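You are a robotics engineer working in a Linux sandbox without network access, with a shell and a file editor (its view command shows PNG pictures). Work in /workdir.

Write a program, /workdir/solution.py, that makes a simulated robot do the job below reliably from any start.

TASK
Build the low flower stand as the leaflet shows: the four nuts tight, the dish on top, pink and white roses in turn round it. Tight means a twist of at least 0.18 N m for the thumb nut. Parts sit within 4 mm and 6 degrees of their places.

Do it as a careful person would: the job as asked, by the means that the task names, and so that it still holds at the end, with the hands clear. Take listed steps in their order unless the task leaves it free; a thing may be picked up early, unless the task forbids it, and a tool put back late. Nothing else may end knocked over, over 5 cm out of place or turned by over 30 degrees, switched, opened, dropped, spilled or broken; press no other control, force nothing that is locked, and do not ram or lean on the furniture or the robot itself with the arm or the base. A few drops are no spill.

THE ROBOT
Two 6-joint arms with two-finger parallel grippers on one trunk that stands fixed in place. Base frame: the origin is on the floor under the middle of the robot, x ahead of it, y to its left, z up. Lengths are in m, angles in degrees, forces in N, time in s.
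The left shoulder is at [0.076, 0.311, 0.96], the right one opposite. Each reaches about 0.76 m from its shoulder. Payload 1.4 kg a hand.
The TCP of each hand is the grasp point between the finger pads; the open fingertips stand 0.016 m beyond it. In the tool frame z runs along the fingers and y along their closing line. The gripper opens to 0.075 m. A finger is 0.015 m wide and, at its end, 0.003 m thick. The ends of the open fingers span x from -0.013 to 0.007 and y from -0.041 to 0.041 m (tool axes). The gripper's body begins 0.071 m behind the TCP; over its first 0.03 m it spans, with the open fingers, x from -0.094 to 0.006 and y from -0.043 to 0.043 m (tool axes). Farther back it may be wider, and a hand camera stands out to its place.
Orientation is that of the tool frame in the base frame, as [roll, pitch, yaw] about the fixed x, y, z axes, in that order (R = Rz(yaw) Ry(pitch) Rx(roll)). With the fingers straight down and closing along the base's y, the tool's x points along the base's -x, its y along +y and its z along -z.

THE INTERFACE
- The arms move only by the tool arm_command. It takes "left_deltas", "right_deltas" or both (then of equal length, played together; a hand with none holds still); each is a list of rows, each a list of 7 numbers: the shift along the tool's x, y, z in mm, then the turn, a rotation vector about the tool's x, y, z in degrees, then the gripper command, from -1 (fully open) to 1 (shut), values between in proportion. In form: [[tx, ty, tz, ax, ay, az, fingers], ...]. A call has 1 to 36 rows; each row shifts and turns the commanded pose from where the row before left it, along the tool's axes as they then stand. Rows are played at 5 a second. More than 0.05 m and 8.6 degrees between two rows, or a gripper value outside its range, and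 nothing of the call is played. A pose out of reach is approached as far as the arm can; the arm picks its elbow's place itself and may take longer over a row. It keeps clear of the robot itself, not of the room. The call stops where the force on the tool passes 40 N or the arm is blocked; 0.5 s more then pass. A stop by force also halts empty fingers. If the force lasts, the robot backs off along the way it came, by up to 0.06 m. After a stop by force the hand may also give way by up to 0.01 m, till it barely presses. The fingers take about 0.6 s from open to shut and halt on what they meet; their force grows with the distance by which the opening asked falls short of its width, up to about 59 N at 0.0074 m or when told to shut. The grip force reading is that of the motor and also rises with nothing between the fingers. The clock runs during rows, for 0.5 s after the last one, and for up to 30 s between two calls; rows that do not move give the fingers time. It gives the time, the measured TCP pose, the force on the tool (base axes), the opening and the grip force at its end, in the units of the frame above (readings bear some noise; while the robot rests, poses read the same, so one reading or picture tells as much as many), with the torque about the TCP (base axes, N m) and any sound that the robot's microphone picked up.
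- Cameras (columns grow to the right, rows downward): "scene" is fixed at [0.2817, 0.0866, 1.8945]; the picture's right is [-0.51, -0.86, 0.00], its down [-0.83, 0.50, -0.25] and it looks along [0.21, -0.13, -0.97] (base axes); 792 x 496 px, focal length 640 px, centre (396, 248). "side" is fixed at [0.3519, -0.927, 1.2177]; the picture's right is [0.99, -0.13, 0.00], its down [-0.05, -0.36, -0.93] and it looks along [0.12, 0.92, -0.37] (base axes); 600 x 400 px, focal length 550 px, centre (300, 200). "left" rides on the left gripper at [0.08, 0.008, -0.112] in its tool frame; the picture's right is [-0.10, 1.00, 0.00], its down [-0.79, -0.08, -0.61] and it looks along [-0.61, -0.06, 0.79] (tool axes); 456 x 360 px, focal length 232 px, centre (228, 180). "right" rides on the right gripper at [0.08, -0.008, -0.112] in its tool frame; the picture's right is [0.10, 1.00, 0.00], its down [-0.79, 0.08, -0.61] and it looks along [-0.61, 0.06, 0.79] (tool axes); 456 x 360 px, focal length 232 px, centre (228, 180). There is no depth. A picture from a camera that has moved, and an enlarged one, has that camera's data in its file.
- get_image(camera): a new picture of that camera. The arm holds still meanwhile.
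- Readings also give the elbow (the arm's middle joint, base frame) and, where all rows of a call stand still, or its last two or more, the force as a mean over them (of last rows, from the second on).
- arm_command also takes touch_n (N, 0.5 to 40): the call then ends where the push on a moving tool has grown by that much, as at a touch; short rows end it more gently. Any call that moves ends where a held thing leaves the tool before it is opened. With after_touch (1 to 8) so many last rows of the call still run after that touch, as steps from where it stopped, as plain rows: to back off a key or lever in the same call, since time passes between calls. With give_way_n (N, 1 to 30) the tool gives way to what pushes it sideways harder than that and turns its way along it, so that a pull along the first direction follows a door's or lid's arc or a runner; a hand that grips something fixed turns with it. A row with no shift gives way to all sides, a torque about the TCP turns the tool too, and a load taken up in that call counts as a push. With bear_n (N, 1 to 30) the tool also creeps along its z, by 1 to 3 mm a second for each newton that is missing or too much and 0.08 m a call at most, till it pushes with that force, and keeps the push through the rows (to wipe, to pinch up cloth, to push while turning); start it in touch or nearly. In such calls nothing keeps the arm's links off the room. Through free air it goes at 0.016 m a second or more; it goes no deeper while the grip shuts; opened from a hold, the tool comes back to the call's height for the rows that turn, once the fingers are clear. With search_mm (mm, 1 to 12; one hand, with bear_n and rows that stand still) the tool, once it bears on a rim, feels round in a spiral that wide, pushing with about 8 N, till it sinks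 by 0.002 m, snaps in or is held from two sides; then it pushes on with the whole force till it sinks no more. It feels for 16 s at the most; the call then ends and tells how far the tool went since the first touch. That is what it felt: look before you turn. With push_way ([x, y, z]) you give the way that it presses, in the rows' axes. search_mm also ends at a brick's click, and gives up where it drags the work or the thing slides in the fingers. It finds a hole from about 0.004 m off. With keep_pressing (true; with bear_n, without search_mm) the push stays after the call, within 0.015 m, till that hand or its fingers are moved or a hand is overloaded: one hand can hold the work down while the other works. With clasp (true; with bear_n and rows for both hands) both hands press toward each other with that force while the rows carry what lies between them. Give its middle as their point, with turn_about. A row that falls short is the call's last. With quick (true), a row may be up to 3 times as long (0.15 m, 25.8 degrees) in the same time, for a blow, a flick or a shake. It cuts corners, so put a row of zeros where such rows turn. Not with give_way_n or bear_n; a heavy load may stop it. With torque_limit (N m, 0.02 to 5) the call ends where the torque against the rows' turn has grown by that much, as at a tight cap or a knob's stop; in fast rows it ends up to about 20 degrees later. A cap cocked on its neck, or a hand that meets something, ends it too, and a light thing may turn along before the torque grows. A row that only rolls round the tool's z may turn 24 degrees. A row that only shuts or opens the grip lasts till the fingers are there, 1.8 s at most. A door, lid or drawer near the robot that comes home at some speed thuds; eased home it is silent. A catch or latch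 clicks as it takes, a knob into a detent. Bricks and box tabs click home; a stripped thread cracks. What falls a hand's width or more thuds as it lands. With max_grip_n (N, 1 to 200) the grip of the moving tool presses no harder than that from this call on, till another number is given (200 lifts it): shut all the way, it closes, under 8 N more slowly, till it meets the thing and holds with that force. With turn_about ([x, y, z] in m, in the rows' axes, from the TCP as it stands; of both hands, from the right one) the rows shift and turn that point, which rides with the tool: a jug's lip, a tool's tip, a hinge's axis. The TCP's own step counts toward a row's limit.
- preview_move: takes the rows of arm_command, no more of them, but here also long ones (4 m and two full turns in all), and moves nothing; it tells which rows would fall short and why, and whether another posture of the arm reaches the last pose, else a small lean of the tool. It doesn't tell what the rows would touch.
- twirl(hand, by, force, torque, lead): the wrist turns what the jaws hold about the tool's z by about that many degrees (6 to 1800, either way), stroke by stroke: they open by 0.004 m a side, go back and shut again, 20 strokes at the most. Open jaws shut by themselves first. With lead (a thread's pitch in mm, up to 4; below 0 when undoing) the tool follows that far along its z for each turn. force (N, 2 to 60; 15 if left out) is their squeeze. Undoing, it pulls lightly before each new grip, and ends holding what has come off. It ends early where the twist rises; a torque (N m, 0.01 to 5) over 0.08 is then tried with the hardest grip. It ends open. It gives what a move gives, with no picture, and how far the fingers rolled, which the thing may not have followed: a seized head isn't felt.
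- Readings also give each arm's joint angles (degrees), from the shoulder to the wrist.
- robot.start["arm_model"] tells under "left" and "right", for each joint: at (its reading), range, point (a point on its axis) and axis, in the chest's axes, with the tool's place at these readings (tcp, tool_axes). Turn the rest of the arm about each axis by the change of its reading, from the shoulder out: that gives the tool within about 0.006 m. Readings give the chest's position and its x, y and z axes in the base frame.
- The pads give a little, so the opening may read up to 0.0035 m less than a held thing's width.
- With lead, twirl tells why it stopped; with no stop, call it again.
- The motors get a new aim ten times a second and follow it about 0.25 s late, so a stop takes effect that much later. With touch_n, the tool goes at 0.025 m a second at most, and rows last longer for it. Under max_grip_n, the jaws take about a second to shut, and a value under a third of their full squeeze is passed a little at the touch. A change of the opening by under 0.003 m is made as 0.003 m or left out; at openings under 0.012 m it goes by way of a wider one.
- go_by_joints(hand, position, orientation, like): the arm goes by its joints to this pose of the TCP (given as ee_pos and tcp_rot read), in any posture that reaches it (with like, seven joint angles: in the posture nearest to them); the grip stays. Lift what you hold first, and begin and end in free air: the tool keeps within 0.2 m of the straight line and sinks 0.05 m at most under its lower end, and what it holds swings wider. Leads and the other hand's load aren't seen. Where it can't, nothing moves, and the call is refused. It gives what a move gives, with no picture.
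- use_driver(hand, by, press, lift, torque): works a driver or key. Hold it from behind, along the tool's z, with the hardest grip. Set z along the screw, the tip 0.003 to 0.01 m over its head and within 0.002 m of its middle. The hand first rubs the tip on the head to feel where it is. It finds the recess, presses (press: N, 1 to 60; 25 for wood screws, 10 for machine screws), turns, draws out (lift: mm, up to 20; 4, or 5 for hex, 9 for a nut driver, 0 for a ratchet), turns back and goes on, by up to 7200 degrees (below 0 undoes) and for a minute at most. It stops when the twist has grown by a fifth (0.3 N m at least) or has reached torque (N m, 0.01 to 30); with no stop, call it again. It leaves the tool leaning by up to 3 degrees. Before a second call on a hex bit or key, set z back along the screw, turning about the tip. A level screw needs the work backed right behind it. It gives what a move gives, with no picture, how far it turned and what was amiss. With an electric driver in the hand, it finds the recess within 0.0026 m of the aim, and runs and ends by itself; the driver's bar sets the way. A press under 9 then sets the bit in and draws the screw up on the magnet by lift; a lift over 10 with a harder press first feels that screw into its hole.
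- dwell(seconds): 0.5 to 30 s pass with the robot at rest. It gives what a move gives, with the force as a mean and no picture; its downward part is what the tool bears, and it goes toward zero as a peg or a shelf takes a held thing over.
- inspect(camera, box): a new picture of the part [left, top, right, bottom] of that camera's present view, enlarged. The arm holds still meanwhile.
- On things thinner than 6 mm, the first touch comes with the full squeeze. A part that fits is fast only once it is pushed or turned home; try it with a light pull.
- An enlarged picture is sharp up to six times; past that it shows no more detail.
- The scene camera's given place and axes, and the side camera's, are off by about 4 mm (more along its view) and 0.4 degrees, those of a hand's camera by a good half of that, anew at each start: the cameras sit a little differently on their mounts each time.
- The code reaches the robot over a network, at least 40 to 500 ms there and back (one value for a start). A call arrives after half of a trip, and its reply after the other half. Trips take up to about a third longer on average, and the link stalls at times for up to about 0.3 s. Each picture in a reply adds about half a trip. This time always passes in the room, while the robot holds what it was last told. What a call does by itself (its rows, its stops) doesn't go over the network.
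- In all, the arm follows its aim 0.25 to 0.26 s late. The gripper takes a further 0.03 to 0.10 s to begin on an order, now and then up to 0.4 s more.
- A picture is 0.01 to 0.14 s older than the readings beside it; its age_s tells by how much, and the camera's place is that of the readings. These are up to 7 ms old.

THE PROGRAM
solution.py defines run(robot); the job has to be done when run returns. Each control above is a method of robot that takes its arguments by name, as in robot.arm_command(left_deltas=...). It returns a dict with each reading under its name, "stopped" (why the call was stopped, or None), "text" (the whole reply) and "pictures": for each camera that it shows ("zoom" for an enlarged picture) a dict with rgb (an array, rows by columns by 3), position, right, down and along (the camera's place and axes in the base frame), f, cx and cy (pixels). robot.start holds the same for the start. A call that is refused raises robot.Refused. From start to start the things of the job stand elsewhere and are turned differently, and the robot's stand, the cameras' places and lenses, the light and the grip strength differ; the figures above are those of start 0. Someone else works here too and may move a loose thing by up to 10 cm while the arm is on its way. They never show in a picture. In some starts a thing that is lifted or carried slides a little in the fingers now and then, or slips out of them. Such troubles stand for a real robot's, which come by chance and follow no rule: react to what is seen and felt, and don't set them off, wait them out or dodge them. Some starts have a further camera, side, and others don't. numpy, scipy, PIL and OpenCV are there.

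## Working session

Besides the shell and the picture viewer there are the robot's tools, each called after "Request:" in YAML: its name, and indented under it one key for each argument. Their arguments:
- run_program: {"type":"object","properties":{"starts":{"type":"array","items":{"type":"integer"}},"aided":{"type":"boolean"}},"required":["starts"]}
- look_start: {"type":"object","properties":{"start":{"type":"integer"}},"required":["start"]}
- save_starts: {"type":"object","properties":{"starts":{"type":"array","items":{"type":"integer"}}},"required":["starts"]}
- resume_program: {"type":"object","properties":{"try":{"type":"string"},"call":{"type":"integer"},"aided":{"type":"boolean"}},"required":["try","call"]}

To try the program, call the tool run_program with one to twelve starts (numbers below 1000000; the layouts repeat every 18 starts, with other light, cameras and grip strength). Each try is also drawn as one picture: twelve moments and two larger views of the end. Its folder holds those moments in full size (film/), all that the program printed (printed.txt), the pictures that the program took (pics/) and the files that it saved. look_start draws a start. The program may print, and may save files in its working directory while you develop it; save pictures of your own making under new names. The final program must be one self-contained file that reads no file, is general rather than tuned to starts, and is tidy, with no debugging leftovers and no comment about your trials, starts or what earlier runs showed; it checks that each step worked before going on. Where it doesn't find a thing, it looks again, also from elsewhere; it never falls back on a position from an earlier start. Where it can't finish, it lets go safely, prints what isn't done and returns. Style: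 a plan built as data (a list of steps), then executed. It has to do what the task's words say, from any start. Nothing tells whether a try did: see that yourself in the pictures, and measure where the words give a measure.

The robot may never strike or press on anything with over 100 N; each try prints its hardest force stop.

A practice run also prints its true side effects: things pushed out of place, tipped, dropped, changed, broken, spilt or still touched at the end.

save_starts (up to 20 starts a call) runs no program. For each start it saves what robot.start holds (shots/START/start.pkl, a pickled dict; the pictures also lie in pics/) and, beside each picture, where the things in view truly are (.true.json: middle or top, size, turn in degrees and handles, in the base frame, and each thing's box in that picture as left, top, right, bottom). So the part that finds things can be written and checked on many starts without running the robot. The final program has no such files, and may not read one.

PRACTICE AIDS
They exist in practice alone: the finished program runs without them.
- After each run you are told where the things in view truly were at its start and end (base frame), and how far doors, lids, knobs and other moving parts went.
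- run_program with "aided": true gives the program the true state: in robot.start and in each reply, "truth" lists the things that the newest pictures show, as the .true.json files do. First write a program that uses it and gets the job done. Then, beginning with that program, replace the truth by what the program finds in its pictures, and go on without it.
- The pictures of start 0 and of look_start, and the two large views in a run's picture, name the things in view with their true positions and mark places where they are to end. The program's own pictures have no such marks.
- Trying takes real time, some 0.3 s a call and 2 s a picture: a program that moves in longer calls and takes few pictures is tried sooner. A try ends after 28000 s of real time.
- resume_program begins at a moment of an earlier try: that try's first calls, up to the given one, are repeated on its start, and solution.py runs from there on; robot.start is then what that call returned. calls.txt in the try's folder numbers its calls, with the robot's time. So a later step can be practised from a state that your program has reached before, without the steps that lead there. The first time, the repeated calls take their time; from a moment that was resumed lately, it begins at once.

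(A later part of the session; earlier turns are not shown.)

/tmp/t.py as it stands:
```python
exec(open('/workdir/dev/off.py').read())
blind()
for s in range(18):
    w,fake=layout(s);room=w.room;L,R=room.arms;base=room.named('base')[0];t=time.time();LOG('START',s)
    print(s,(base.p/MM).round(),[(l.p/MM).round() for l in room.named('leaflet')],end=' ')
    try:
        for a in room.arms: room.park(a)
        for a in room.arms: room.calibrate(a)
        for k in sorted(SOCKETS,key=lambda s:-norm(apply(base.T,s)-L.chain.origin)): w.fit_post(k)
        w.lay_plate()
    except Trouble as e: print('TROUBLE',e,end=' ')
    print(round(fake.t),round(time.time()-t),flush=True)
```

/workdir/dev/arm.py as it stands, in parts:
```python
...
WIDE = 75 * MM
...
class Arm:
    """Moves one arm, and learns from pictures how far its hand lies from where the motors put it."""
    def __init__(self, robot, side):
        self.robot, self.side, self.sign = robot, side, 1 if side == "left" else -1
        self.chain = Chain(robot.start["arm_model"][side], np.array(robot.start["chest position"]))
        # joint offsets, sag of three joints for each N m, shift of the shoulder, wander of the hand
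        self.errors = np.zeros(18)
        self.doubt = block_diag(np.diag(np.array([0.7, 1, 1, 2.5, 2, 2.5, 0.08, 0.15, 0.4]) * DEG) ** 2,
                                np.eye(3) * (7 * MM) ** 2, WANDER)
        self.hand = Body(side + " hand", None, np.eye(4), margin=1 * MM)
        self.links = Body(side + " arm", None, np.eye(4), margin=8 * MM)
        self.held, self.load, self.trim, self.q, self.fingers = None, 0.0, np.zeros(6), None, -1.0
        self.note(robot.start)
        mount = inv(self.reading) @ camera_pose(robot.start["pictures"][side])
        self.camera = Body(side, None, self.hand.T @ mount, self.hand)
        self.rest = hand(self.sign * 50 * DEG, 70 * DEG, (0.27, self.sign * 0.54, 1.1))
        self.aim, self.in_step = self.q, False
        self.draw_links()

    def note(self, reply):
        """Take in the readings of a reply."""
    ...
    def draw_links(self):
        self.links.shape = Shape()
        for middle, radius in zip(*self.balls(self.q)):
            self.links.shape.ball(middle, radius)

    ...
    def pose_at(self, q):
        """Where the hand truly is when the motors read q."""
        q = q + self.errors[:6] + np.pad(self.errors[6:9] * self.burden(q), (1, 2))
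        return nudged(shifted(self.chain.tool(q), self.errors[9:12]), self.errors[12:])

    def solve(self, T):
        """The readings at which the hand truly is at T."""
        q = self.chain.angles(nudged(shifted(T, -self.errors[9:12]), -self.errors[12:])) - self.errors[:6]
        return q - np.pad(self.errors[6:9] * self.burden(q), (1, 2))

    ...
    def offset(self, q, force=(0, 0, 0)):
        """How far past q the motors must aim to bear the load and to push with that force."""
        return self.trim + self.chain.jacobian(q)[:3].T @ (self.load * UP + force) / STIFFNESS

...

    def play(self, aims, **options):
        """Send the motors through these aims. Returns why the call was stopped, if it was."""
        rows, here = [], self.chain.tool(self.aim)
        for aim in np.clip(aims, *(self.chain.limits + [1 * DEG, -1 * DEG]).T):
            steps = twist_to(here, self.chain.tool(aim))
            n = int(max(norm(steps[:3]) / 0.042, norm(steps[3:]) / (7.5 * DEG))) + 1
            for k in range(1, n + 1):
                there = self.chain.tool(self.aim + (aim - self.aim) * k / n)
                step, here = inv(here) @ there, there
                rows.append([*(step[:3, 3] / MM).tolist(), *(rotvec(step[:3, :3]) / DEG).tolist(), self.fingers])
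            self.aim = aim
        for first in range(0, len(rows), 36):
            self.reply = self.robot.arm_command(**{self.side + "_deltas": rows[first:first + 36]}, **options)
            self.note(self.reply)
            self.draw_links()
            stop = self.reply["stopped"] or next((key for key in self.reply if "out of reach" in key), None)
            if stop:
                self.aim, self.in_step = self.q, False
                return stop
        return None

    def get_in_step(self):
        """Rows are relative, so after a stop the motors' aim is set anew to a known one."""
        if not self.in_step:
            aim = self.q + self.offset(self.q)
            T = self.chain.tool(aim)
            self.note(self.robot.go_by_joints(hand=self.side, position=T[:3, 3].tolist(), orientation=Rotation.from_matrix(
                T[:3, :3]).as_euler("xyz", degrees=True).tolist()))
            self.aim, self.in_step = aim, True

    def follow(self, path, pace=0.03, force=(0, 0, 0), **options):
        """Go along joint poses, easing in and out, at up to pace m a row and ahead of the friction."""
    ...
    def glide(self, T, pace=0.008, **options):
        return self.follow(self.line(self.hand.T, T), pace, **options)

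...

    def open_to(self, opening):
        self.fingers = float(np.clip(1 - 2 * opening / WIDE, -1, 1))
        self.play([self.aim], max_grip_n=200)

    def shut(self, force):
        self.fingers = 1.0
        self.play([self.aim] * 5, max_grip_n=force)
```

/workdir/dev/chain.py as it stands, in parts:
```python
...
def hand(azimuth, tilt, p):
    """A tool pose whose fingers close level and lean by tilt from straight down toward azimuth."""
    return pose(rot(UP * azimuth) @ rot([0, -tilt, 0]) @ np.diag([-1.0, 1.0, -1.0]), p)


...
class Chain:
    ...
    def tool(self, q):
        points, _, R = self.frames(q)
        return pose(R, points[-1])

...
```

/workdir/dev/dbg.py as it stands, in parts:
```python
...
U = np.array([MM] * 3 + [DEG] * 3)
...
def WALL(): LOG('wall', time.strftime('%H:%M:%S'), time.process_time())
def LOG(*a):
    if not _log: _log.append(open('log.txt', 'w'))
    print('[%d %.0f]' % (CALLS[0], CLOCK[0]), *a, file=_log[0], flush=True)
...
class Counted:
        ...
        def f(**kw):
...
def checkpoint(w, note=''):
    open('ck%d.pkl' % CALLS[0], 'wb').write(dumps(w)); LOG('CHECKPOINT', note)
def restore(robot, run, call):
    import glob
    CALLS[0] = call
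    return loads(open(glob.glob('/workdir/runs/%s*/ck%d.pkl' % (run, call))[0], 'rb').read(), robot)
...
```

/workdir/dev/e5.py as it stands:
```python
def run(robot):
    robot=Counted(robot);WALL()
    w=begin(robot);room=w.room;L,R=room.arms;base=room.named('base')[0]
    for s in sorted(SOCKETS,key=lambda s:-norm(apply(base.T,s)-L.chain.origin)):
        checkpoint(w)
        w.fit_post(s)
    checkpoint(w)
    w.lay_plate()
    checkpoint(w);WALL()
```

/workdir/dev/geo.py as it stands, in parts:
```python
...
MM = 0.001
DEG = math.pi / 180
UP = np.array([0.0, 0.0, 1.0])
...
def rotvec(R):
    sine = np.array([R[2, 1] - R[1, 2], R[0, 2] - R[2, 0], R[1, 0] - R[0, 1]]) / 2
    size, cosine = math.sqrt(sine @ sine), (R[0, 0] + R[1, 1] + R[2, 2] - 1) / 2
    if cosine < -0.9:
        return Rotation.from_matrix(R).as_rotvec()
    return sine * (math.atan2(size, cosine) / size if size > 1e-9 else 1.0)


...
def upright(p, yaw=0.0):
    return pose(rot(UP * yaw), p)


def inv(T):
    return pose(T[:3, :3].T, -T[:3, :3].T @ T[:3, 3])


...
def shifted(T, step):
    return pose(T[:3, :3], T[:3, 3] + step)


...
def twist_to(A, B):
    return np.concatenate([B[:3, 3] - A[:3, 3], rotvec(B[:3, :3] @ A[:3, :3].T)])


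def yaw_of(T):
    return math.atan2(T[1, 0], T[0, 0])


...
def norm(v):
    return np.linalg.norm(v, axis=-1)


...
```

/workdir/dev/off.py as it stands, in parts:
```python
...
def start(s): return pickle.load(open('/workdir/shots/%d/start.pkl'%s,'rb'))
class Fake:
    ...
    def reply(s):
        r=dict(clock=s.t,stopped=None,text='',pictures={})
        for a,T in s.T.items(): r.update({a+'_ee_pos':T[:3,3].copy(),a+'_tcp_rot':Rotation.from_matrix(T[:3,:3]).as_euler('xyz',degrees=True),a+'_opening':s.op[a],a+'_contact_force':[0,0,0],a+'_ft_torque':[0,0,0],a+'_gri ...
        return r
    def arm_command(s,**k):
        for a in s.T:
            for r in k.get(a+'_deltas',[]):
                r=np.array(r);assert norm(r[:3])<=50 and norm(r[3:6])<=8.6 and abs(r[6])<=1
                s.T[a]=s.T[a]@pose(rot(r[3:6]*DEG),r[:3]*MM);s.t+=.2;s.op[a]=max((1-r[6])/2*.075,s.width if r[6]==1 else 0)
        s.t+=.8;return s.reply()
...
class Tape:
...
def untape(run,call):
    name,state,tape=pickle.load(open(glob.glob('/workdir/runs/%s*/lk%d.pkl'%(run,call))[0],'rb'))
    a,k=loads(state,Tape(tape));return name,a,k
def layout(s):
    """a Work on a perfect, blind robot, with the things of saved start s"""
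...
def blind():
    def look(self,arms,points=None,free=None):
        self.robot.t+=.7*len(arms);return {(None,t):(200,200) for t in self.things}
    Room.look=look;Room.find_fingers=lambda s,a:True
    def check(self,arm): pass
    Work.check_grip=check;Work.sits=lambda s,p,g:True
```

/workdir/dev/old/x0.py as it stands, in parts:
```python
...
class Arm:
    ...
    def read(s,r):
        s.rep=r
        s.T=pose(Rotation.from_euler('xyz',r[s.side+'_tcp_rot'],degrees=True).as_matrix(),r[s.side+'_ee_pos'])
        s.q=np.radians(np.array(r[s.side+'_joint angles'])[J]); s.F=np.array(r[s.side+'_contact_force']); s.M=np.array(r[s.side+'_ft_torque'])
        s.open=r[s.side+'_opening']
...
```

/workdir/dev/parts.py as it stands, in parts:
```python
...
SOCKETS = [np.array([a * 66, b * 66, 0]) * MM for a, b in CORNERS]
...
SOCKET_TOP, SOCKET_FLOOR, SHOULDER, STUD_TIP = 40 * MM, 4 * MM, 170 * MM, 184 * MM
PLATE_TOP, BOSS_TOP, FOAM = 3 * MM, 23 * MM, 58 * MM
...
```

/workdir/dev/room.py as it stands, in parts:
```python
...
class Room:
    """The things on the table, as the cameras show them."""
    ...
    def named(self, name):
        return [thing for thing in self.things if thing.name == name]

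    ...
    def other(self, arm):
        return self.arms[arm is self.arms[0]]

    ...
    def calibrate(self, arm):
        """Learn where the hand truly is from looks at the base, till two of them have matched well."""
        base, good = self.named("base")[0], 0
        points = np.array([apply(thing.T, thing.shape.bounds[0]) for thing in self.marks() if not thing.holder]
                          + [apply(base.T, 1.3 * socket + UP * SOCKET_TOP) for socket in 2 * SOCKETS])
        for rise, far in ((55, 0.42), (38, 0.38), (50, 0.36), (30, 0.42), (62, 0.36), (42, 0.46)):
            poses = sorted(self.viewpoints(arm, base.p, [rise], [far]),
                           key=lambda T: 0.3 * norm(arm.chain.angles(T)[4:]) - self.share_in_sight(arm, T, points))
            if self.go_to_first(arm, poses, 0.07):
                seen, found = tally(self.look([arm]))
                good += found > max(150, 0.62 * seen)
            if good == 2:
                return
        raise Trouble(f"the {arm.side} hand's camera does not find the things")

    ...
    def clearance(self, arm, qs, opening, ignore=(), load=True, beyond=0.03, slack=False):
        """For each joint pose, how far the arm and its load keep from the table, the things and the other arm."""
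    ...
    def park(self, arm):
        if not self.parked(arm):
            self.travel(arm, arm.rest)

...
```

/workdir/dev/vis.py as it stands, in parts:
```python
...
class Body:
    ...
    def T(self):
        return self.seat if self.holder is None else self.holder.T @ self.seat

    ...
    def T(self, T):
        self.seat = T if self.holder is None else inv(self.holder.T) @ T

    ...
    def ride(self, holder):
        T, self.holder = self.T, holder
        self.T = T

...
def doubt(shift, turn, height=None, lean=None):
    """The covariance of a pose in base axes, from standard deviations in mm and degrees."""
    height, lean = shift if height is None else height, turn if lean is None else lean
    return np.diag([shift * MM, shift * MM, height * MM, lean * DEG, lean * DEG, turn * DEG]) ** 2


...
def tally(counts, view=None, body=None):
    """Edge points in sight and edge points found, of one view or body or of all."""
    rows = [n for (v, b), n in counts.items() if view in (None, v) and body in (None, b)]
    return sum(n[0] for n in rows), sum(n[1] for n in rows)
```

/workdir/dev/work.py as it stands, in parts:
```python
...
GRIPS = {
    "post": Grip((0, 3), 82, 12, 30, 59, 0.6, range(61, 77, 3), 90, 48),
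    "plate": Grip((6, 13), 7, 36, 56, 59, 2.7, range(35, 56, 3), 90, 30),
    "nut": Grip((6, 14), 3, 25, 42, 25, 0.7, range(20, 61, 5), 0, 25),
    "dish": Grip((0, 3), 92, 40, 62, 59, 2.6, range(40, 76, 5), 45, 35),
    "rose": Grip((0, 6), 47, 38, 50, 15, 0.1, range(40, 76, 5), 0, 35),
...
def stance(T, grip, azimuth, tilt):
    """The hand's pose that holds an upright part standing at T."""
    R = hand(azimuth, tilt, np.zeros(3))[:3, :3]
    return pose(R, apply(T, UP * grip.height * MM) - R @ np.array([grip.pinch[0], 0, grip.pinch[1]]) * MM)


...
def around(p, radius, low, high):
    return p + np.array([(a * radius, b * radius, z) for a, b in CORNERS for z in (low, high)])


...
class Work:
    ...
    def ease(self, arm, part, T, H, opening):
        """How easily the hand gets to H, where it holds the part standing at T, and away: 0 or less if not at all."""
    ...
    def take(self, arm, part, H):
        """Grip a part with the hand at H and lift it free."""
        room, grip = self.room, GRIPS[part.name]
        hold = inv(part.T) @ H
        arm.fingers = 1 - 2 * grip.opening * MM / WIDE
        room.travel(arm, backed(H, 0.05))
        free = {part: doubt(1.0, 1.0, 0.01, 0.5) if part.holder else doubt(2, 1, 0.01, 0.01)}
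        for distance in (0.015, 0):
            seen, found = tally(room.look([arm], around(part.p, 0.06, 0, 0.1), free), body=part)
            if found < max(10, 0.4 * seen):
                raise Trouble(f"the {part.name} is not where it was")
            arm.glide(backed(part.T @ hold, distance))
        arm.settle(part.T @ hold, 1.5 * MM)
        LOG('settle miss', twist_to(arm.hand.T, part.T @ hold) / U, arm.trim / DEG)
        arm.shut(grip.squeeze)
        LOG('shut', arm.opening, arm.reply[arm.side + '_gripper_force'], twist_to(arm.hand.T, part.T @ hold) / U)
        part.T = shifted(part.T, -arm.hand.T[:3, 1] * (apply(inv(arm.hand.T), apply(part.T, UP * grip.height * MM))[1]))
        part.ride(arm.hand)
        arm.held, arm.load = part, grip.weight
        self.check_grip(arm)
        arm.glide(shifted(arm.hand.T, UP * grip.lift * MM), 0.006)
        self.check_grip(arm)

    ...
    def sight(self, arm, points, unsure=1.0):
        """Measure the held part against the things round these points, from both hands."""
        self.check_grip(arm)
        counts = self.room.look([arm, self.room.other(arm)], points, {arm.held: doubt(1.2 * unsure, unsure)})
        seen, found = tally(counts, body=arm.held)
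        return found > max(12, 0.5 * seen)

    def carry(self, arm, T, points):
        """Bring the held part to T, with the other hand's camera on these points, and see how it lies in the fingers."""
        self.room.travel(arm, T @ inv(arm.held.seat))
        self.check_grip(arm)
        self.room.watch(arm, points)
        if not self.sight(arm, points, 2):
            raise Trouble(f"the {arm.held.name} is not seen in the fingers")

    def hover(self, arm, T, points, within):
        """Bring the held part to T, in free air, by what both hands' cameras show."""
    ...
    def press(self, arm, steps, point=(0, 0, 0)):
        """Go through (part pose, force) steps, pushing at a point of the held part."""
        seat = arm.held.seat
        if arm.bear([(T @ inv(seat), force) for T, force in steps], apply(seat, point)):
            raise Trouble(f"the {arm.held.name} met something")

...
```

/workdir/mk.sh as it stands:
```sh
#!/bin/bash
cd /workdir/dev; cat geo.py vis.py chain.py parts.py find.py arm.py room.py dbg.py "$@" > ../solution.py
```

```bash
cd /workdir; export OMP_NUM_THREADS=1; cat >> dev/off.py <<'E'
    Arm.bear=lambda s,steps,point,dither=1,**k:s.play([s.solve(shifted(T,UP*f[2]*.0005))+s.offset(s.q) for T,f in steps],**k)
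E
python3 - <<'E'
s=open('dev/room.py').read()
s=s.replace('''                good += found > max(150, 0.62 * seen)
''','''                good += found > max(150, 0.62 * seen)
            else:
                self.park(self.other(arm))
''')
open('dev/room.py','w').write(s)
E
./mk.sh work.py e5.py; sed -i 's/^    print(s,(base.*/    print(s,end=" ")/; s/flush=True/end="; "/' /tmp/t.py; python3 /tmp/t.py; grep -A12 'START 16' /tmp/log.txt
```

```text
0 404 5; 1 373 5; 2 397 4; 3 395 5; 4 367 5; 5 393 4; 6 399 5; 7 394 5; 8 390 5; 9 392 4; 10 387 4; 11 404 5; 12 364 5; 13 383 5; 14 450 5; 15 393 5; 16 TROUBLE the left arm finds no clear way 66 1; 17 381 5; [0 0] START 16
[0 0] route left 0 26 [30. 30.]
[0 0] route right 0 22 [30. 30.]
[0 0] route left 0 30 [30. 30.]
[0 0] route left 0 30 [30. 30.]
[0 0] route left 0 24 [30. 30.]
[0 0] route left 0 24 [30. 30.]
[0 0] route left 0 30 [30. 30.]
[0 0] route right 0 30 [30. 30.]
[0 0] route right 0 30 [30. 30.]
[0 0] route right 0 18 [30. 30.]
[0 0] route right 0 18 [30. 30.]
[0 0] fetch post left 0.7555081383573277 [0.54 0.21 0.75]
```

```bash
cd /workdir; export OMP_NUM_THREADS=1; python3 - <<'E'
s=open('dev/work.py').read()
s=s.replace("        arm.fingers = 1 - 2 * grip.opening * MM / WIDE\n","        arm.open_to(grip.opening * MM)\n")
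open('dev/work.py','w').write(s)
s=open('dev/arm.py').read()
s=s.replace('''        self.fingers = float(np.clip(1 - 2 * opening / WIDE, -1, 1))
''','''        self.get_in_step()
        self.fingers = float(np.clip(1 - 2 * opening / WIDE, -1, 1))
''')
open('dev/arm.py','w').write(s)
E
./mk.sh work.py e5.py; sed -i 's/range(18)/(16,14)/' /tmp/t.py; python3 /tmp/t.py
```

```text
16 TROUBLE the left arm finds no clear way 67 1; 14 455 5; 
```

Request:
run_program:
  starts: [0,9,14,16]

```text
start 0: the program ran to its end; ended at 380 s after 163 calls; force stops 0; side effects: none; picture: runs/021_start0/film.png
truly, at the start (base frame, m): gilt post middle [0.706, 0.147, 0.84], turned -105.0 degrees; gilt post middle [0.654, 0.161, 0.84], turned -105.0 degrees; gilt post middle [0.601, 0.175, 0.84], turned -105.0 degrees; gilt post middle [0.549, 0.188, 0.84], turned -105.0 degrees; gilt top plate middle [0.651, 0.359, 0.751], turned -97.0 degrees; flower dish middle [0.657, -0.215, 0.792], turned -105.0 degrees; pink silk rose middle [0.425, -0.165, 0.776], turned -79.0 degrees; white silk rose middle [0.367, -0.176, 0.776], turned -79.0 degrees; pink silk rose middle [0.437, -0.223, 0.776], turned -79.0 degrees; white silk rose middle [0.378, -0.235, 0.776], turned -79.0 degrees; pink silk rose middle [0.449, -0.282, 0.776], turned -79.0 degrees; white silk rose middle [0.39, -0.294, 0.776], turned -79.0 degrees; pink silk rose middle [0.461, -0.341, 0.776], turned -79.0 degrees; white silk rose middle [0.402, -0.353, 0.776], turned -79.0 degrees; thumb nut middle [0.398, 0.273, 0.751], turned -77.0 degrees; thumb nut middle [0.508, 0.386, 0.751], turned -116.0 degrees
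truly, at the end (base frame, m): gilt post middle [0.474, 0.066, 0.836], turned -90.0 degrees; gilt post middle [0.474, -0.066, 0.836], turned -90.0 degrees; gilt post middle [0.606, 0.066, 0.836], turned -90.0 degrees; gilt post middle [0.606, -0.066, 0.836], turned -90.0 degrees; gilt top plate middle [0.539, 0.0, 0.925], turned -180.0 degrees; flower dish middle [0.657, -0.215, 0.792], turned -105.0 degrees; pink silk rose middle [0.425, -0.165, 0.776], turned -79.0 degrees; white silk rose middle [0.367, -0.176, 0.776], turned -79.0 degrees; pink silk rose middle [0.437, -0.223, 0.776], turned -79.0 degrees; white silk rose middle [0.378, -0.235, 0.776], turned -79.0 degrees; pink silk rose middle [0.449, -0.282, 0.776], turned -79.0 degrees; white silk rose middle [0.39, -0.294, 0.776], turned -79.0 degrees; pink silk rose middle [0.461, -0.341, 0.776], turned -79.0 degrees; white silk rose middle [0.402, -0.353, 0.776], turned -79.0 degrees; thumb nut middle [0.398, 0.273, 0.751], turned -77.0 degrees; thumb nut middle [0.508, 0.386, 0.751], turned -116.0 degrees

start 9: the program ran to its end; ended at 416 s after 181 calls; force stops 0; side effects: none; picture: runs/021_start9/film.png
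truly, at the start (base frame, m): gilt post middle [0.615, 0.141, 0.84], turned -88.0 degrees; gilt post middle [0.561, 0.139, 0.84], turned -88.0 degrees; gilt post middle [0.507, 0.136, 0.84], turned -88.0 degrees; gilt post middle [0.453, 0.134, 0.84], turned -88.0 degrees; gilt top plate middle [0.669, 0.277, 0.751], turned -93.0 degrees; flower dish middle [0.638, -0.238, 0.792], turned -74.0 degrees; pink silk rose middle [0.443, -0.156, 0.776], turned -84.0 degrees; white silk rose middle [0.383, -0.163, 0.776], turned -84.0 degrees; pink silk rose middle [0.449, -0.216, 0.776], turned -84.0 degrees; white silk rose middle [0.39, -0.222, 0.776], turned -84.0 degrees; pink silk rose middle [0.456, -0.275, 0.776], turned -84.0 degrees; white silk rose middle [0.396, -0.282, 0.776], turned -84.0 degrees; pink silk rose middle [0.462, -0.335, 0.776], turned -84.0 degrees; white silk rose middle [0.403, -0.342, 0.776], turned -84.0 degrees; thumb nut middle [0.413, 0.228, 0.751], turned -111.0 degrees; thumb nut middle [0.374, 0.376, 0.751], turned -106.0 degrees
truly, at the end (base frame, m): gilt post middle [0.474, 0.066, 0.836], turned -90.0 degrees; gilt post middle [0.474, -0.066, 0.836], turned -90.0 degrees; gilt post middle [0.606, 0.066, 0.836], turned -90.0 degrees; gilt post middle [0.606, -0.066, 0.836], turned -90.0 degrees; gilt top plate middle [0.539, 0.0, 0.925], turned -90.0 degrees; flower dish middle [0.638, -0.238, 0.792], turned -74.0 degrees; pink silk rose middle [0.443, -0.156, 0.776], turned -84.0 degrees; white silk rose middle [0.383, -0.163, 0.776], turned -84.0 degrees; pink silk rose middle [0.449, -0.216, 0.776], turned -84.0 degrees; white silk rose middle [0.39, -0.222, 0.776], turned -84.0 degrees; pink silk rose middle [0.456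, -0.275, 0.776], turned -84.0 degrees; white silk rose middle [0.396, -0.282, 0.776], turned -84.0 degrees; pink silk rose middle [0.462, -0.335, 0.776], turned -84.0 degrees; white silk rose middle [0.403, -0.342, 0.776], turned -84.0 degrees; thumb nut middle [0.413, 0.228, 0.751], turned -111.0 degrees; thumb nut middle [0.374, 0.376, 0.751], turned -106.0 degrees

start 14: the program crashed; ended at 380 s after 143 calls; force stops 0; side effects: none; picture: runs/021_start14/film.png
truly, at the start (base frame, m): gilt post middle [0.527, 0.225, 0.84], turned -49.0 degrees; gilt post middle [0.487, 0.189, 0.84], turned -49.0 degrees; gilt post middle [0.446, 0.153, 0.84], turned -49.0 degrees; gilt post middle [0.405, 0.118, 0.84], turned -49.0 degrees; gilt top plate middle [0.436, 0.355, 0.751], turned -56.0 degrees; flower dish middle [0.727, -0.112, 0.792], turned -20.0 degrees; pink silk rose middle [0.528, -0.166, 0.776], turned -35.0 degrees; white silk rose middle [0.494, -0.215, 0.776], turned -35.0 degrees; pink silk rose middle [0.577, -0.2, 0.776], turned -35.0 degrees; white silk rose middle [0.543, -0.25, 0.776], turned -35.0 degrees; pink silk rose middle [0.627, -0.234, 0.776], turned -35.0 degrees; white silk rose middle [0.593, -0.284, 0.776], turned -35.0 degrees; pink silk rose middle [0.676, -0.268, 0.776], turned -35.0 degrees; white silk rose middle [0.642, -0.318, 0.776], turned -35.0 degrees; thumb nut middle [0.32, 0.114, 0.751], turned -40.0 degrees; thumb nut middle [0.252, 0.178, 0.751], turned -35.0 degrees
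truly, at the end (base frame, m): gilt post middle [0.43, 0.028, 0.836], turned -45.0 degrees; gilt post middle [0.523, 0.121, 0.836], turned -135.0 degrees; gilt post middle [0.524, -0.065, 0.836], turned -135.0 degrees; gilt post middle [0.617, 0.028, 0.836], turned -45.0 degrees; gilt top plate middle [0.439, 0.409, 0.751], turned -55.0 degrees; flower dish middle [0.727, -0.112, 0.792], turned -20.0 degrees; pink silk rose middle [0.528, -0.166, 0.776], turned -35.0 degrees; white silk rose middle [0.494, -0.215, 0.776], turned -35.0 degrees; pink silk rose middle [0.577, -0.2, 0.776], turned -35.0 degrees; white silk rose middle [0.543, -0.25, 0.776], turned -35.0 degrees; pink silk rose middle [0.627, -0.234, 0.776], turned -35.0 degrees; white silk rose middle [0.593, -0.284, 0.776], turned -35.0 degrees; pink silk rose middle [0.676, -0.268, 0.776], turned -35.0 degrees; white silk rose middle [0.642, -0.318, 0.776], turned -35.0 degrees; thumb nut middle [0.32, 0.114, 0.751], turned -40.0 degrees; thumb nut middle [0.252, 0.178, 0.751], turned -35.0 degrees
Traceback (most recent call last):
  File "solution.py", line 1459, in run
    w.lay_plate()
    ~~~~~~~~~~~^^
  File "solution.py", line 1450, in lay_plate
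    arm, end = self.fetch(self.room.named("plate"), place)
               ~~~~~~~~~~^^^^^^^^^^^^^^^^^^^^^^^^^^^^^^^^^
  File "solution.py", line 1308, in fetch
    self.take(arm, part, H)
    ~~~~~~~~~^^^^^^^^^^^^^^
  File "solution.py", line 1321, in take
    raise Trouble(f"the {part.name} is not where it was")
<run_path>.Trouble: the plate is not where it was

start 16: the program crashed; ended at 317 s after 148 calls; force stops 0; side effects: none; picture: runs/021_start16/film.png
truly, at the start (base frame, m): gilt post middle [0.701, 0.221, 0.84], turned -85.0 degrees; gilt post middle [0.647, 0.216, 0.84], turned -85.0 degrees; gilt post middle [0.594, 0.211, 0.84], turned -85.0 degrees; gilt post middle [0.54, 0.206, 0.84], turned -85.0 degrees; gilt top plate middle [0.648, 0.366, 0.751], turned -102.0 degrees; flower dish middle [0.65, -0.13, 0.792], turned -89.0 degrees; pink silk rose middle [0.495, -0.113, 0.776], turned -110.0 degrees; white silk rose middle [0.438, -0.092, 0.776], turned -110.0 degrees; pink silk rose middle [0.474, -0.169, 0.776], turned -110.0 degrees; white silk rose middle [0.417, -0.148, 0.776], turned -110.0 degrees; pink silk rose middle [0.453, -0.225, 0.776], turned -110.0 degrees; white silk rose middle [0.397, -0.204, 0.776], turned -110.0 degrees; pink silk rose middle [0.432, -0.281, 0.776], turned -110.0 degrees; white silk rose middle [0.376, -0.26, 0.776], turned -110.0 degrees; thumb nut middle [0.394, 0.371, 0.751], turned -127.0 degrees; thumb nut middle [0.458, 0.405, 0.751], turned -60.0 degrees
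truly, at the end (base frame, m): gilt post middle [0.474, 0.116, 0.836], turned -92.0 degrees; gilt post middle [0.474, -0.016, 0.836], turned -90.0 degrees; gilt post middle [0.606, 0.116, 0.836], turned -90.0 degrees; gilt post middle [0.606, -0.016, 0.836], turned -90.0 degrees; gilt top plate middle [0.597, 0.368, 0.751], turned -98.0 degrees; flower dish middle [0.649, -0.215, 0.792], turned -89.0 degrees; pink silk rose middle [0.495, -0.113, 0.776], turned -110.0 degrees; white silk rose middle [0.438, -0.092, 0.776], turned -110.0 degrees; pink silk rose middle [0.474, -0.169, 0.776], turned -110.0 degrees; white silk rose middle [0.417, -0.148, 0.776], turned -110.0 degrees; pink silk rose middle [0.453, -0.225, 0.776], turned -110.0 degrees; white silk rose middle [0.397, -0.204, 0.776], turned -110.0 degrees; pink silk rose middle [0.432, -0.281, 0.776], turned -110.0 degrees; white silk rose middle [0.376, -0.26, 0.776], turned -110.0 degrees; thumb nut middle [0.394, 0.371, 0.751], turned -127.0 degrees; thumb nut middle [0.458, 0.405, 0.751], turned -60.0 degrees
Traceback (most recent call last):
  File "solution.py", line 1459, in run
    w.lay_plate()
    ~~~~~~~~~~~^^
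  File "solution.py", line 1451, in lay_plate
    self.lay(arm, squared(place, end, 90), base, STUD_TIP - SHOULDER, around(place[:3, 3], 0.085, -0.04, 0.03), 1.0 * MM)
    ~~~~~~~~^^^^^^^^^^^^^^^^^^^^^^^^^^^^^^^^^^^^^^^^^^^^^^^^^^^^^^^^^^^^^^^^^^^^^^^^^^^^^^^^^^^^^^^^^^^^^^^^^^^^^^^^^^^^^
  File "solution.py", line 1436, in lay
    self.carry(arm, shifted(goal, UP * (height + 0.015)), points)
    ~~~~~~~~~~^^^^^^^^^^^^^^^^^^^^^^^^^^^^^^^^^^^^^^^^^^^^^^^^^^^
  File "solution.py", line 1347, in carry
    self.room.travel(arm, T @ inv(arm.held.seat))
    ~~~~~~~~~~~~~~~~^^^^^^^^^^^^^^^^^^^^^^^^^^^^^
  File "solution.py", line 1107, in travel
    raise Trouble(f"the {arm.side} arm finds no clear way")
<run_path>.Trouble: the left arm finds no clear way
```

```bash
cd /workdir; for d in runs/021*; do echo $d; grep -e fetch -e '!!' -e entered -e sits -e text -e wall $d/log.txt | cut -c1-200 | tr -s ' '; done
```

```text
runs/021_start0
[0 0] wall 06:16:37 0.401176893
[22 48] fetch post left 0.9960110167560944 [0.54 0.18 0.75]
[43 106] entered [-1.6 -1.23 -8.94 -0.45 0.23 0.19]
[47 111] sits post [-0.29 0.27 0.12 0.17 0.08 0.05]
[49 116] fetch post left 1.1099472024372972 [0.6 0.17 0.75]
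[66 155] entered [-1.77 -1.21 -8.08 -1.18 0.59 0.18]
[70 160] sits post [ 0.11 0.07 0.09 -0.26 -0.47 -0.03]
[72 166] fetch post left 1.117055416080714 [0.65 0.16 0.75]
[91 208] entered [-1.8 -1.18 -3.58 -0.59 -0. 0.18]
[102 235] entered [ -0.73 -0.89 -13.75 -0.08 0.26 0.16]
[106 241] sits post [-0.21 0.29 -0.11 0.09 -0.17 -0.13]
[108 246] fetch post left 1.1009006331716005 [0.7 0.14 0.75]
[133 311] entered [-1.35 -1.29 -8.9 -0.34 0.02 0.17]
[137 316] sits post [ 0.09 0.11 0.35 -0.01 -0.1 -0.19]
[139 322] fetch plate left 1.093406430524095 [0.65 0.36 0.74]
[161 374] sits plate [-0.17 -0.14 0.14 0.1 0.03 0.18]
[163 380] wall 06:21:59 32.299578278
runs/021_start14
[0 0] wall 06:16:37 0.415000806
[22 56] fetch post right 1.0953627213041317 [0.4 0.11 0.75]
[47 121] entered [-8.44 1.5 -0.99 -0.15 1.06 0.52]
[56 144] entered [-1.69 -0.38 -7.95 0.12 0.1 0.38]
[60 150] sits post [-0.02 0.31 -0.17 0.6 -0.06 -0.12]
[62 156] fetch post left 1.1115032683974542 [0.44 0.15 0.75]
[82 222] entered [-2.04 1.04 -7.74 0.34 -0.08 0.24]
[86 228] sits post [ 0.02 -0.06 0.7 -0.09 -0.41 0.28]
[88 234] fetch post left 1.1293477183236722 [0.49 0.18 0.75]
[107 286] entered [-1.27 0.91 -6.33 0.56 -0.39 0.21]
[111 292] sits post [-0.18 -0.09 0.07 0.07 -0.27 0.25]
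[113 298] fetch post left 1.1139430684479228 [0.53 0.22 0.75]
[134 358] entered [-0.8 -0.12 -6.34 0.09 0.02 -0.02]
[138 364] sits post [-0.28 -0.18 0.53 -0.13 -0.15 -0.03]
[140 370] fetch plate left 1.1281012318233798 [0.44 0.35 0.74]
runs/021_start16
[0 0] wall 06:16:37 0.427047334
[21 42] fetch post left 1.0842903998355893 [0.53 0.21 0.75]
[40 95] entered [-2.32 -2.33 -8.75 -0.95 0.42 -0.39]
[44 100] sits post [-0.03 0.14 0.66 -0.03 -0.11 -0.01]
[46 105] fetch post left 1.1214558833047814 [0.58 0.21 0.75]
[69 150] entered [-5.32 3.6 -2.32 0.4 0.86 0.19]
[80 177] entered [-1.37 -1.85 -8.34 -0.37 0.19 -0.13]
[84 182] sits post [ 0.04 0.06 0.75 -0.06 -0.04 0.02]
[86 187] fetch post left 1.1267920465173493 [0.64 0.22 0.75]
[104 228] entered [-2.21 -1.4 -5.9 -0.38 0.32 0.03]
[108 234] sits post [-0.16 0.16 0.04 0.03 0.02 0.23]
[110 239] fetch post left 1.111583425347491 [0.69 0.22 0.75]
[127 277] entered [-1.64 -1.54 -6.63 -0.72 0.4 0.05]
[131 283] sits post [ 0.78 0.01 -0.63 0.14 0.79 -1.4 ]
[133 287] fetch plate left 1.0996218577542038 [0.64 0.37 0.74]
[142 307] !! arm_command stopped in row 14 (left hand): the held thing left the tool; the commanded pose is now the measured one {'heard': 'thud'}
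runs/021_start9
[0 0] wall 06:16:37 0.416999688
[22 52] fetch post left 1.0612692793760392 [0.45 0.13 0.75]
[47 119] entered [-1.68 -1.5 -9.6 -0.45 0.15 -0.02]
[51 124] sits post [-0.32 0.05 0.68 -0.28 0.2 -0.09]
[53 129] fetch post left 1.1101132876561095 [0.51 0.13 0.75]
[73 172] entered [-1.17 -0.83 -7.51 -0.01 0.07 0.14]
[77 178] sits post [ 0.07 -0.07 0.33 -0.06 -0.06 -0.11]
[79 183] fetch post left 1.1360324911876392 [0.56 0.14 0.75]
[101 236] entered [-2.69 1.66 -0.52 0.39 -0.06 0.23]
[110 257] entered [ -1.13 -0.88 -14.48 -0.33 0.31 0.33]
[114 262] sits post [ 0.05 -0.1 -0.66 -0.28 -0.03 -0.03]
[116 268] fetch post left 1.1291143106039805 [0.61 0.14 0.75]
[140 326] entered [-1.98 -8.5 -1.16 -0.87 -0.58 -0.68]
[149 347] entered [-0.76 -0.5 -9.07 -0.97 0.38 -0.14]
[153 352] sits post [ 1.46 -0.16 -1.39 -0.3 0.36 -0.22]
[155 357] fetch plate left 1.0903003432223706 [0.67 0.28 0.74]
[179 411] sits plate [-0.68 0.21 0. 0.08 0.14 0.09]
[181 416] wall 06:22:27 35.335725117
```

```bash
cd /workdir; export OMP_NUM_THREADS=1
python3 - <<'E'
s=open('dev/arm.py').read()
a=s.index('    def play(');b=s.index('    def get_in_step')
s=s[:a]+'''    def play(self, aims, later=False, **options):
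        """Send the motors through these aims, now or with the next ones. Returns why they were stopped, if they were."""
        here = self.chain.tool(self.aim)
        for aim in np.clip(aims, *(self.chain.limits + [1 * DEG, -1 * DEG]).T):
            steps = twist_to(here, self.chain.tool(aim))
            n = int(max(norm(steps[:3]) / 0.046, norm(steps[3:]) / (8.1 * DEG))) + 1
            for k in range(1, n + 1):
                there = self.chain.tool(self.aim + (aim - self.aim) * k / n)
                step, here = inv(here) @ there, there
                self.rows.append([*(step[:3, 3] / MM).round(6).tolist(), *(rotvec(step[:3, :3]) / DEG).round(6).tolist(), self.fingers])
            self.aim = aim
        while self.rows and not later:
            rows, self.rows = self.rows[:36], self.rows[36:]
            self.reply = self.robot.arm_command(**{self.side + "_deltas": rows}, **options)
            self.note(self.reply)
            self.draw_links()
            stop = self.reply["stopped"] or next((key for key in self.reply if "out of reach" in key), None)
            if stop:
                self.aim, self.in_step, self.rows = self.q, False, []
                return stop
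        return None

'''+s[b:]
s=s.replace("self.aim, self.in_step = self.q, False\n        self.draw_links()","self.aim, self.in_step, self.rows = self.q, False, []\n        self.draw_links()")
s=s.replace('''    def open_to(self, opening):''','''    def open_to(self, opening, later=False):''').replace("self.play([self.aim], max_grip_n=200)","self.play([self.aim], later)")
s=s.replace('''    def shut(self, force):
        self.fingers = 1.0
        self.play([self.aim] * 5, max_grip_n=force)''','''    def shut(self, force, later=False):
        self.fingers = 1.0
        self.play([self.aim] * 3, later, max_grip_n=force)''')
open('dev/arm.py','w').write(s)
E
cat > dev/e6.py <<'E'
def sweeps(w,arm,place):
    grip,room=GRIPS['nut'],w.room;other=room.other(arm);out=[]
    az=np.arange(-150,151,5)
    for tilt in grip.tilts:
        ok=np.zeros(len(az),bool)
        qs={i:[arm.solve(stance(shifted(place,UP*z),grip,a*DEG,tilt*DEG)) for z in (0,.008)] for i,a in enumerate(az)}
        qs={i:q for i,q in qs.items() if min(map(arm.chain.leeway,q))>5*DEG}
        if qs: ok[list(qs)]=room.clearance(arm,[q[0] for q in qs.values()],.04,[other.hand,other.links],False,.012,True)>6*MM
        for good,run in itertools.groupby(zip(az,ok),lambda x:x[1]):
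            run=[a for a,_ in run]
            if good: out.append((int(run[-1]-run[0]),tilt,int(run[-1]),int(run[0])))
    return sorted(out,reverse=True)
def nut_trial(w,arm,k,tilt,hi,lo,strokes,squeeze=14):
    room=w.room;grip=GRIPS['nut'];base=room.named('base')[0]
    place=base.T@upright(SOCKETS[k]+UP*(SOCKET_FLOOR+SHOULDER+PLATE_TOP))
    best=max(((w.ease(arm,n,n.T,stance(n.T,grip,a*DEG,tilt*DEG),grip.opening),i,a) for i,n in enumerate(room.named('nut')) if not n.holder for a in range(-120,121,10)))
    LOG('best',best);nut=room.named('nut')[best[1]]
    w.take(arm,nut,stance(nut.T,grip,best[2]*DEG,tilt*DEG))
    goal=upright(place[:3,3],yaw_of(nut.T)+(hi-best[2])*DEG)
    pts=around(place[:3,3],.025,-.02,.03)
    w.carry(arm,shifted(goal,UP*.026),pts)
    w.hover(arm,shifted(goal,UP*.014),pts,1*MM)
    checkpoint(w)
    w.press(arm,[(shifted(goal,UP*z*MM),-1*UP) for z in (12,10,8,7)]+[(shifted(goal,UP*7*MM),-2*UP)]*6)
    LOG('set',twist_to(goal,nut.T)/U);w.sight(arm,pts);LOG('seen',twist_to(goal,nut.T)/U)
    arm.load=0
    def path(a,b): return [arm.solve(stance(upright((*place[:2,3],z)),grip,x*DEG,tilt*DEG)) for x in np.linspace(a,b,12)]
    z=nut.p[2]
    for i in range(strokes):
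        if i:
            arm.open_to(.038,True);arm.follow(path(lo,hi),later=True);arm.shut(squeeze,True)
        p=path(hi,lo);stop=arm.follow(p,force=-(1.5 if i<4 else .5)*UP,max_grip_n=squeeze)
        LOG('stroke',i,twist_to(arm.pose_at(p[-1]),arm.hand.T)/U,(arm.aim-arm.q)/DEG,arm.wrench,arm.opening)
        if stop: arm.get_in_step()
        if i==0: nut.ride(base);arm.held=None
        if i%3==0:
            nut.T=upright((*place[:2,3],z))
            c=room.look([arm,room.other(arm)],pts,{nut:doubt(.5,1,2)});z=nut.p[2];LOG('height',twist_to(place,nut.T)[:5]/U[:5],tally(c,body=nut))
    arm.open_to(.038);arm.glide(shifted(arm.hand.T,UP*.04))
    c=room.look([arm,room.other(arm)],pts,{nut:doubt(.5,1,2)});LOG('height',twist_to(place,nut.T)[:5]/U[:5],tally(c,body=nut))
def run(robot):
    robot=Counted(robot);w=restore(robot,'021_start0',163);room=w.room;L,R=room.arms;WALL()
    for a in room.arms:a.rows=[]
    nut_trial(w,L,1,35,20,-90,24);WALL()
E
./mk.sh work.py e6.py; cat > /tmp/t.py <<'E'
exec(open('/workdir/dev/off.py').read())
w=restore(None,'021_start0',163);room=w.room;base=room.named('base')[0]
for k in range(4):
    place=base.T@upright(SOCKETS[k]+UP*(SOCKET_FLOOR+SHOULDER+PLATE_TOP))
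    for arm in room.arms: print(k,arm.side,sweeps(w,arm,place)[:6])
blind();f=Fake(start(0));room.robot=f
for a in room.arms: a.robot=f;a.rows=[];f.T[a.side]=a.chain.tool(a.aim)
nut_trial(w,room.arms[0],1,35,20,-90,2);print(f.t)
E
python3 /tmp/t.py
```

```text
0 left [(85, 50, 20, -65), (65, 45, 10, -55), (60, 60, -15, -75), (55, 55, -15, -70), (35, 40, -5, -40)]
0 right []
1 left [(150, 50, 45, -105), (150, 45, 45, -105), (145, 60, 45, -100), (145, 55, 45, -100), (145, 40, 45, -100), (145, 35, 45, -100)]
1 right [(115, 50, 100, -15), (105, 45, 95, -10), (95, 55, 75, -20), (95, 40, 90, -5), (90, 60, 70, -20), (75, 35, 80, 5)]
2 left [(120, 50, 20, -100), (110, 45, 15, -95), (95, 60, 25, -70), (95, 40, 5, -90), (90, 55, 20, -70), (70, 35, -5, -75)]
2 right [(150, 60, 105, -45), (150, 55, 105, -45), (150, 50, 105, -45), (150, 45, 105, -45), (150, 40, 105, -45), (150, 35, 105, -45)]
3 left []
3 right [(85, 50, 65, -20), (70, 45, 60, -10), (60, 60, 75, 15), (60, 55, 70, 10), (35, 40, 40, 5)]
82.8000000000004
```

Request:
resume_program:
  try: "021_start0"
  call: 163

```text
start 0: the program ran to its end; ended at 763 s after 90 calls; force stops 0; side effects: none; picture: runs/022_start0/film.png
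truly, at the start (base frame, m): gilt post middle [0.706, 0.147, 0.84], turned -105.0 degrees; gilt post middle [0.654, 0.161, 0.84], turned -105.0 degrees; gilt post middle [0.601, 0.175, 0.84], turned -105.0 degrees; gilt post middle [0.549, 0.188, 0.84], turned -105.0 degrees; gilt top plate middle [0.651, 0.359, 0.751], turned -97.0 degrees; flower dish middle [0.657, -0.215, 0.792], turned -105.0 degrees; pink silk rose middle [0.425, -0.165, 0.776], turned -79.0 degrees; white silk rose middle [0.367, -0.176, 0.776], turned -79.0 degrees; pink silk rose middle [0.437, -0.223, 0.776], turned -79.0 degrees; white silk rose middle [0.378, -0.235, 0.776], turned -79.0 degrees; pink silk rose middle [0.449, -0.282, 0.776], turned -79.0 degrees; white silk rose middle [0.39, -0.294, 0.776], turned -79.0 degrees; pink silk rose middle [0.461, -0.341, 0.776], turned -79.0 degrees; white silk rose middle [0.402, -0.353, 0.776], turned -79.0 degrees; thumb nut middle [0.398, 0.273, 0.751], turned -77.0 degrees; thumb nut middle [0.508, 0.386, 0.751], turned -116.0 degrees
truly, at the end (base frame, m): gilt post middle [0.474, 0.066, 0.836], turned -92.0 degrees; gilt post middle [0.473, -0.066, 0.836], turned -90.0 degrees; gilt post middle [0.606, 0.066, 0.836], turned -90.0 degrees; gilt post middle [0.605, -0.066, 0.836], turned -90.0 degrees; gilt top plate middle [0.538, 0.0, 0.926], turned 179.0 degrees; flower dish middle [0.657, -0.215, 0.792], turned -105.0 degrees; pink silk rose middle [0.425, -0.165, 0.776], turned -79.0 degrees; white silk rose middle [0.367, -0.176, 0.776], turned -79.0 degrees; pink silk rose middle [0.437, -0.223, 0.776], turned -79.0 degrees; white silk rose middle [0.378, -0.235, 0.776], turned -79.0 degrees; pink silk rose middle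 [0.449, -0.282, 0.776], turned -79.0 degrees; white silk rose middle [0.39, -0.294, 0.776], turned -79.0 degrees; pink silk rose middle [0.461, -0.341, 0.776], turned -79.0 degrees; white silk rose middle [0.402, -0.353, 0.776], turned -79.0 degrees; thumb nut middle [0.398, 0.273, 0.751], turned -77.0 degrees; thumb nut middle [0.508, 0.386, 0.751], turned -116.0 degrees
```

```bash
cd /workdir; grep -e best -e '!!' -e set' ' -e seen -e stroke -e height -e hover -e shut -e text -e wall -e CHECK runs/022*/log.txt | cut -c1-220 | tr -s ' '
```

```text
[163 0] wall 06:29:39 0.593078616
[163 0] best (np.float64(1.1179545903529413), 3, -70)
[170 394] shut 0.024 22.5 [-2.39 0.57 0.29 0.02 0.17 0.03]
[180 424] hover [-0.44 2.12 -0.89 0.81 0.54 -0.03] [-0.05 0.72 -0.34 0.05 -0.06 -0.04]
[183 429] hover [0.59 0.08 0.06 0.25 0.07 0.09] [-0.03 0.74 -0.34 -0.03 -0.02 -0.05]
[183 429] CHECKPOINT 
[184 433] set [-1.36 -0.76 5.93 0.01 0.13 0.02]
[186 433] seen [-0.01 0.22 6.11 0.06 -0.75 0.22]
[187 440] stroke 0 [ 0.79 -0.68 -1.54 -0.11 0.16 0.23] [ 0.22 1.79 -0.55 1.15 0.21 0.71] [-3.9 0.8 1.6 -0.03 -0.02 0.05] 0.0242
[189 440] height [-0.15 0.29 5.57 -0.95 0.32] (111, 85)
[191 454] stroke 1 [ 1.32 0.09 -4.14 0.54 -0.07 0.3 ] [ 0.35 1.73 -0.88 1.52 -0.51 0.75] [-2.8 0.5 0.3 0.03 -0.11 0.01] 0.0243
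[193 467] stroke 2 [ 1.06 0.82 -3.27 0.61 -0.09 0.21] [ 0.3 1.8 -0.78 1.25 -0.55 0.56] [-0.6 0.2 1.7 -0.03 -0.01 0.06] 0.0245
[195 480] stroke 3 [ 0.86 1.01 -4.57 0.79 0.09 0.61] [ 0.34 1.81 -1.05 1.53 -0.75 1.03] [-2.9 0.6 -0.4 0.03 -0.02 0.03] 0.0242
[197 480] height [ 0.18 0.3 4.67 -0.85 0.45] (99, 71)
[199 495] stroke 4 [ 1.36 -0.21 -3.78 0.68 0.1 0.07] [ 0.4 0.99 -0.3 0.61 -0.85 0.52] [-3.7 1. 0.5 -0.04 -0.15 0.03] 0.0246
[201 508] stroke 5 [ 1.06 0.38 -2.96 0.58 0.38 0.38] [ 0.29 1.01 -0.16 0.38 -0.7 0.79] [-3.9 1.2 0.5 -0.01 -0.01 0.04] 0.0238
[203 521] stroke 6 [ 0.12 -0.32 -3.6 0.38 0.05 0.4 ] [ 0.39 1.67 -1.49 1.52 -0.67 0.95] [-2.5 0.8 -0.1 0. 0.05 0.06] 0.0248
[205 521] height [-0.03 -0.36 3.68 0.32 -0.28] (109, 76)
[207 536] stroke 7 [ 0.72 -1.06 -4.31 0.35 0.1 0.28] [ 0.43 1.35 -1.11 1.39 -0.61 0.88] [-1.8 0.2 -0.2 0.02 -0.06 0.04] 0.0242
[209 549] stroke 8 [ 0.49 0.54 -4.2 0.77 0.13 0.66] [ 0.4 1.51 -1.27 1.35 -1.06 1.16] [-1.8 0.9 0.3 0.04 0.04 0.05] 0.0246
[211 562] stroke 9 [ 1.21 0.26 -3.53 0.58 0.2 0.29] [ 0.32 1.11 -0.47 0.71 -0.76 0.71] [-2.1 0.6 -0.6 0. -0.04 0.05] 0.0246
[213 562] height [ 1.2 -0.67 2.92 0.58 0.37] (107, 82)
[215 578] stroke 10 [ 0.73 0.68 -3.67 0.74 0.25 0.63] [ 0.35 1.32 -0.83 0.96 -0.98 1.09] [-2.2 0.9 0.3 0.06 -0.01 0.05] 0.0242
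[217 591] stroke 11 [-0.09 -0.98 -3.98 0.47 0.44 0.32] [ 0.45 1.17 -0.69 0.82 -0.61 0.95] [-3.4 1.1 0. -0.06 0.05 0.07] 0.0248
[219 604] stroke 12 [ 0.51 0.12 -3.76 0.77 0.28 0.45] [ 0.42 1.2 -0.63 0.77 -0.96 0.96] [-2.9 1. 0.3 -0.01 -0.04 0.06] 0.024
[221 604] height [ 0.67 -0.54 2.04 1.52 0.27] (104, 62)
[223 619] stroke 13 [ 0.38 1.33 -2.85 0.99 0.18 0.78] [ 0.39 1.52 -0.91 0.89 -1.27 1.24] [-2.5 0.7 -0.2 0.08 -0.06 0.07] 0.0246
[225 632] stroke 14 [ 0.25 -0.09 -3.12 0.87 0.1 0.47] [ 0.52 1.42 -0.84 0.94 -1.14 1.05] [-3.6 2. 0.9 0.01 -0.04 0.07] 0.0246
[227 645] stroke 15 [ 0.97 0.33 -3.05 0.77 0.26 0.45] [ 0.38 1.11 -0.32 0.54 -0.96 0.92] [-2.3 0.8 -0.2 0.01 0.02 0.09] 0.0242
[229 645] height [0.82 0.24 1.05 1.14 0.06] (101, 70)
[231 661] stroke 16 [ 0.28 -0.52 -2.02 0.86 0.18 0.71] [ 0.56 1.4 -0.57 0.78 -1.18 1.38] [-2.4 0.9 0.8 0.02 0. -0.01] 0.025
[233 674] stroke 17 [ 0.97 0.33 -2.44 0.86 0.18 0.52] [ 0.43 1.2 -0.31 0.54 -1.1 1.01] [-3.7 1.6 -0.3 0.04 -0.05 0.05] 0.0242
[235 687] stroke 18 [ 0.56 -0.79 -2.12 0.75 0.18 0.72] [ 0.55 1.36 -0.55 0.86 -1.08 1.4 ] [-2.5 0.7 -0.4 0.01 -0.02 0.05] 0.0246
[237 687] height [ 1.19 -0.5 0.03 1.4 0.27] (95, 70)
[239 703] stroke 19 [ 1.71 0.22 -1.2 1.07 0.31 0.98] [ 0.48 0.97 0.38 0.15 -1.37 1.55] [-4.5 2.4 -0.6 0. -0.14 0.12] 0.0248
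[241 717] stroke 20 [ 1.11 -4.3 -0.94 0.24 0.01 0.71] [ 0.79 1.32 -0.37 1.28 -0.75 1.79] [-3.3 0.1 -0.3 0.07 -0.02 0.08] 0.0238
[243 730] stroke 21 [ 1.22 -4.38 -1.07 -0.04 0.16 0.39] [ 0.66 1.08 -0.04 0.94 -0.32 1.37] [-3.7 0.2 -0.1 0.03 -0.02 0.1 ] 0.0242
[245 730] height [-0.04 -0.33 -0.21 0.66 -0.09] (85, 56)
[247 745] stroke 22 [-0.57 -1.8 -0.62 0.8 0.65 0.67] [ 0.67 1.04 0.36 -0.11 -0.97 1.54] [-5.2 2.6 0.1 0. -0.09 0.02] 0.0243
[249 758] stroke 23 [ 1.14 -9.36 -0.58 -0.63 0.07 0.03] [1.04 0.86 0.26 1.26 0.16 1.55] [-3.3 0. -0.1 0. -0.05 0.12] 0.0238
[253 762] height [ 1.09 -0.17 -0.39 0.99 -0.31] (123, 73)
[253 762] wall 06:36:41 22.404367064
```

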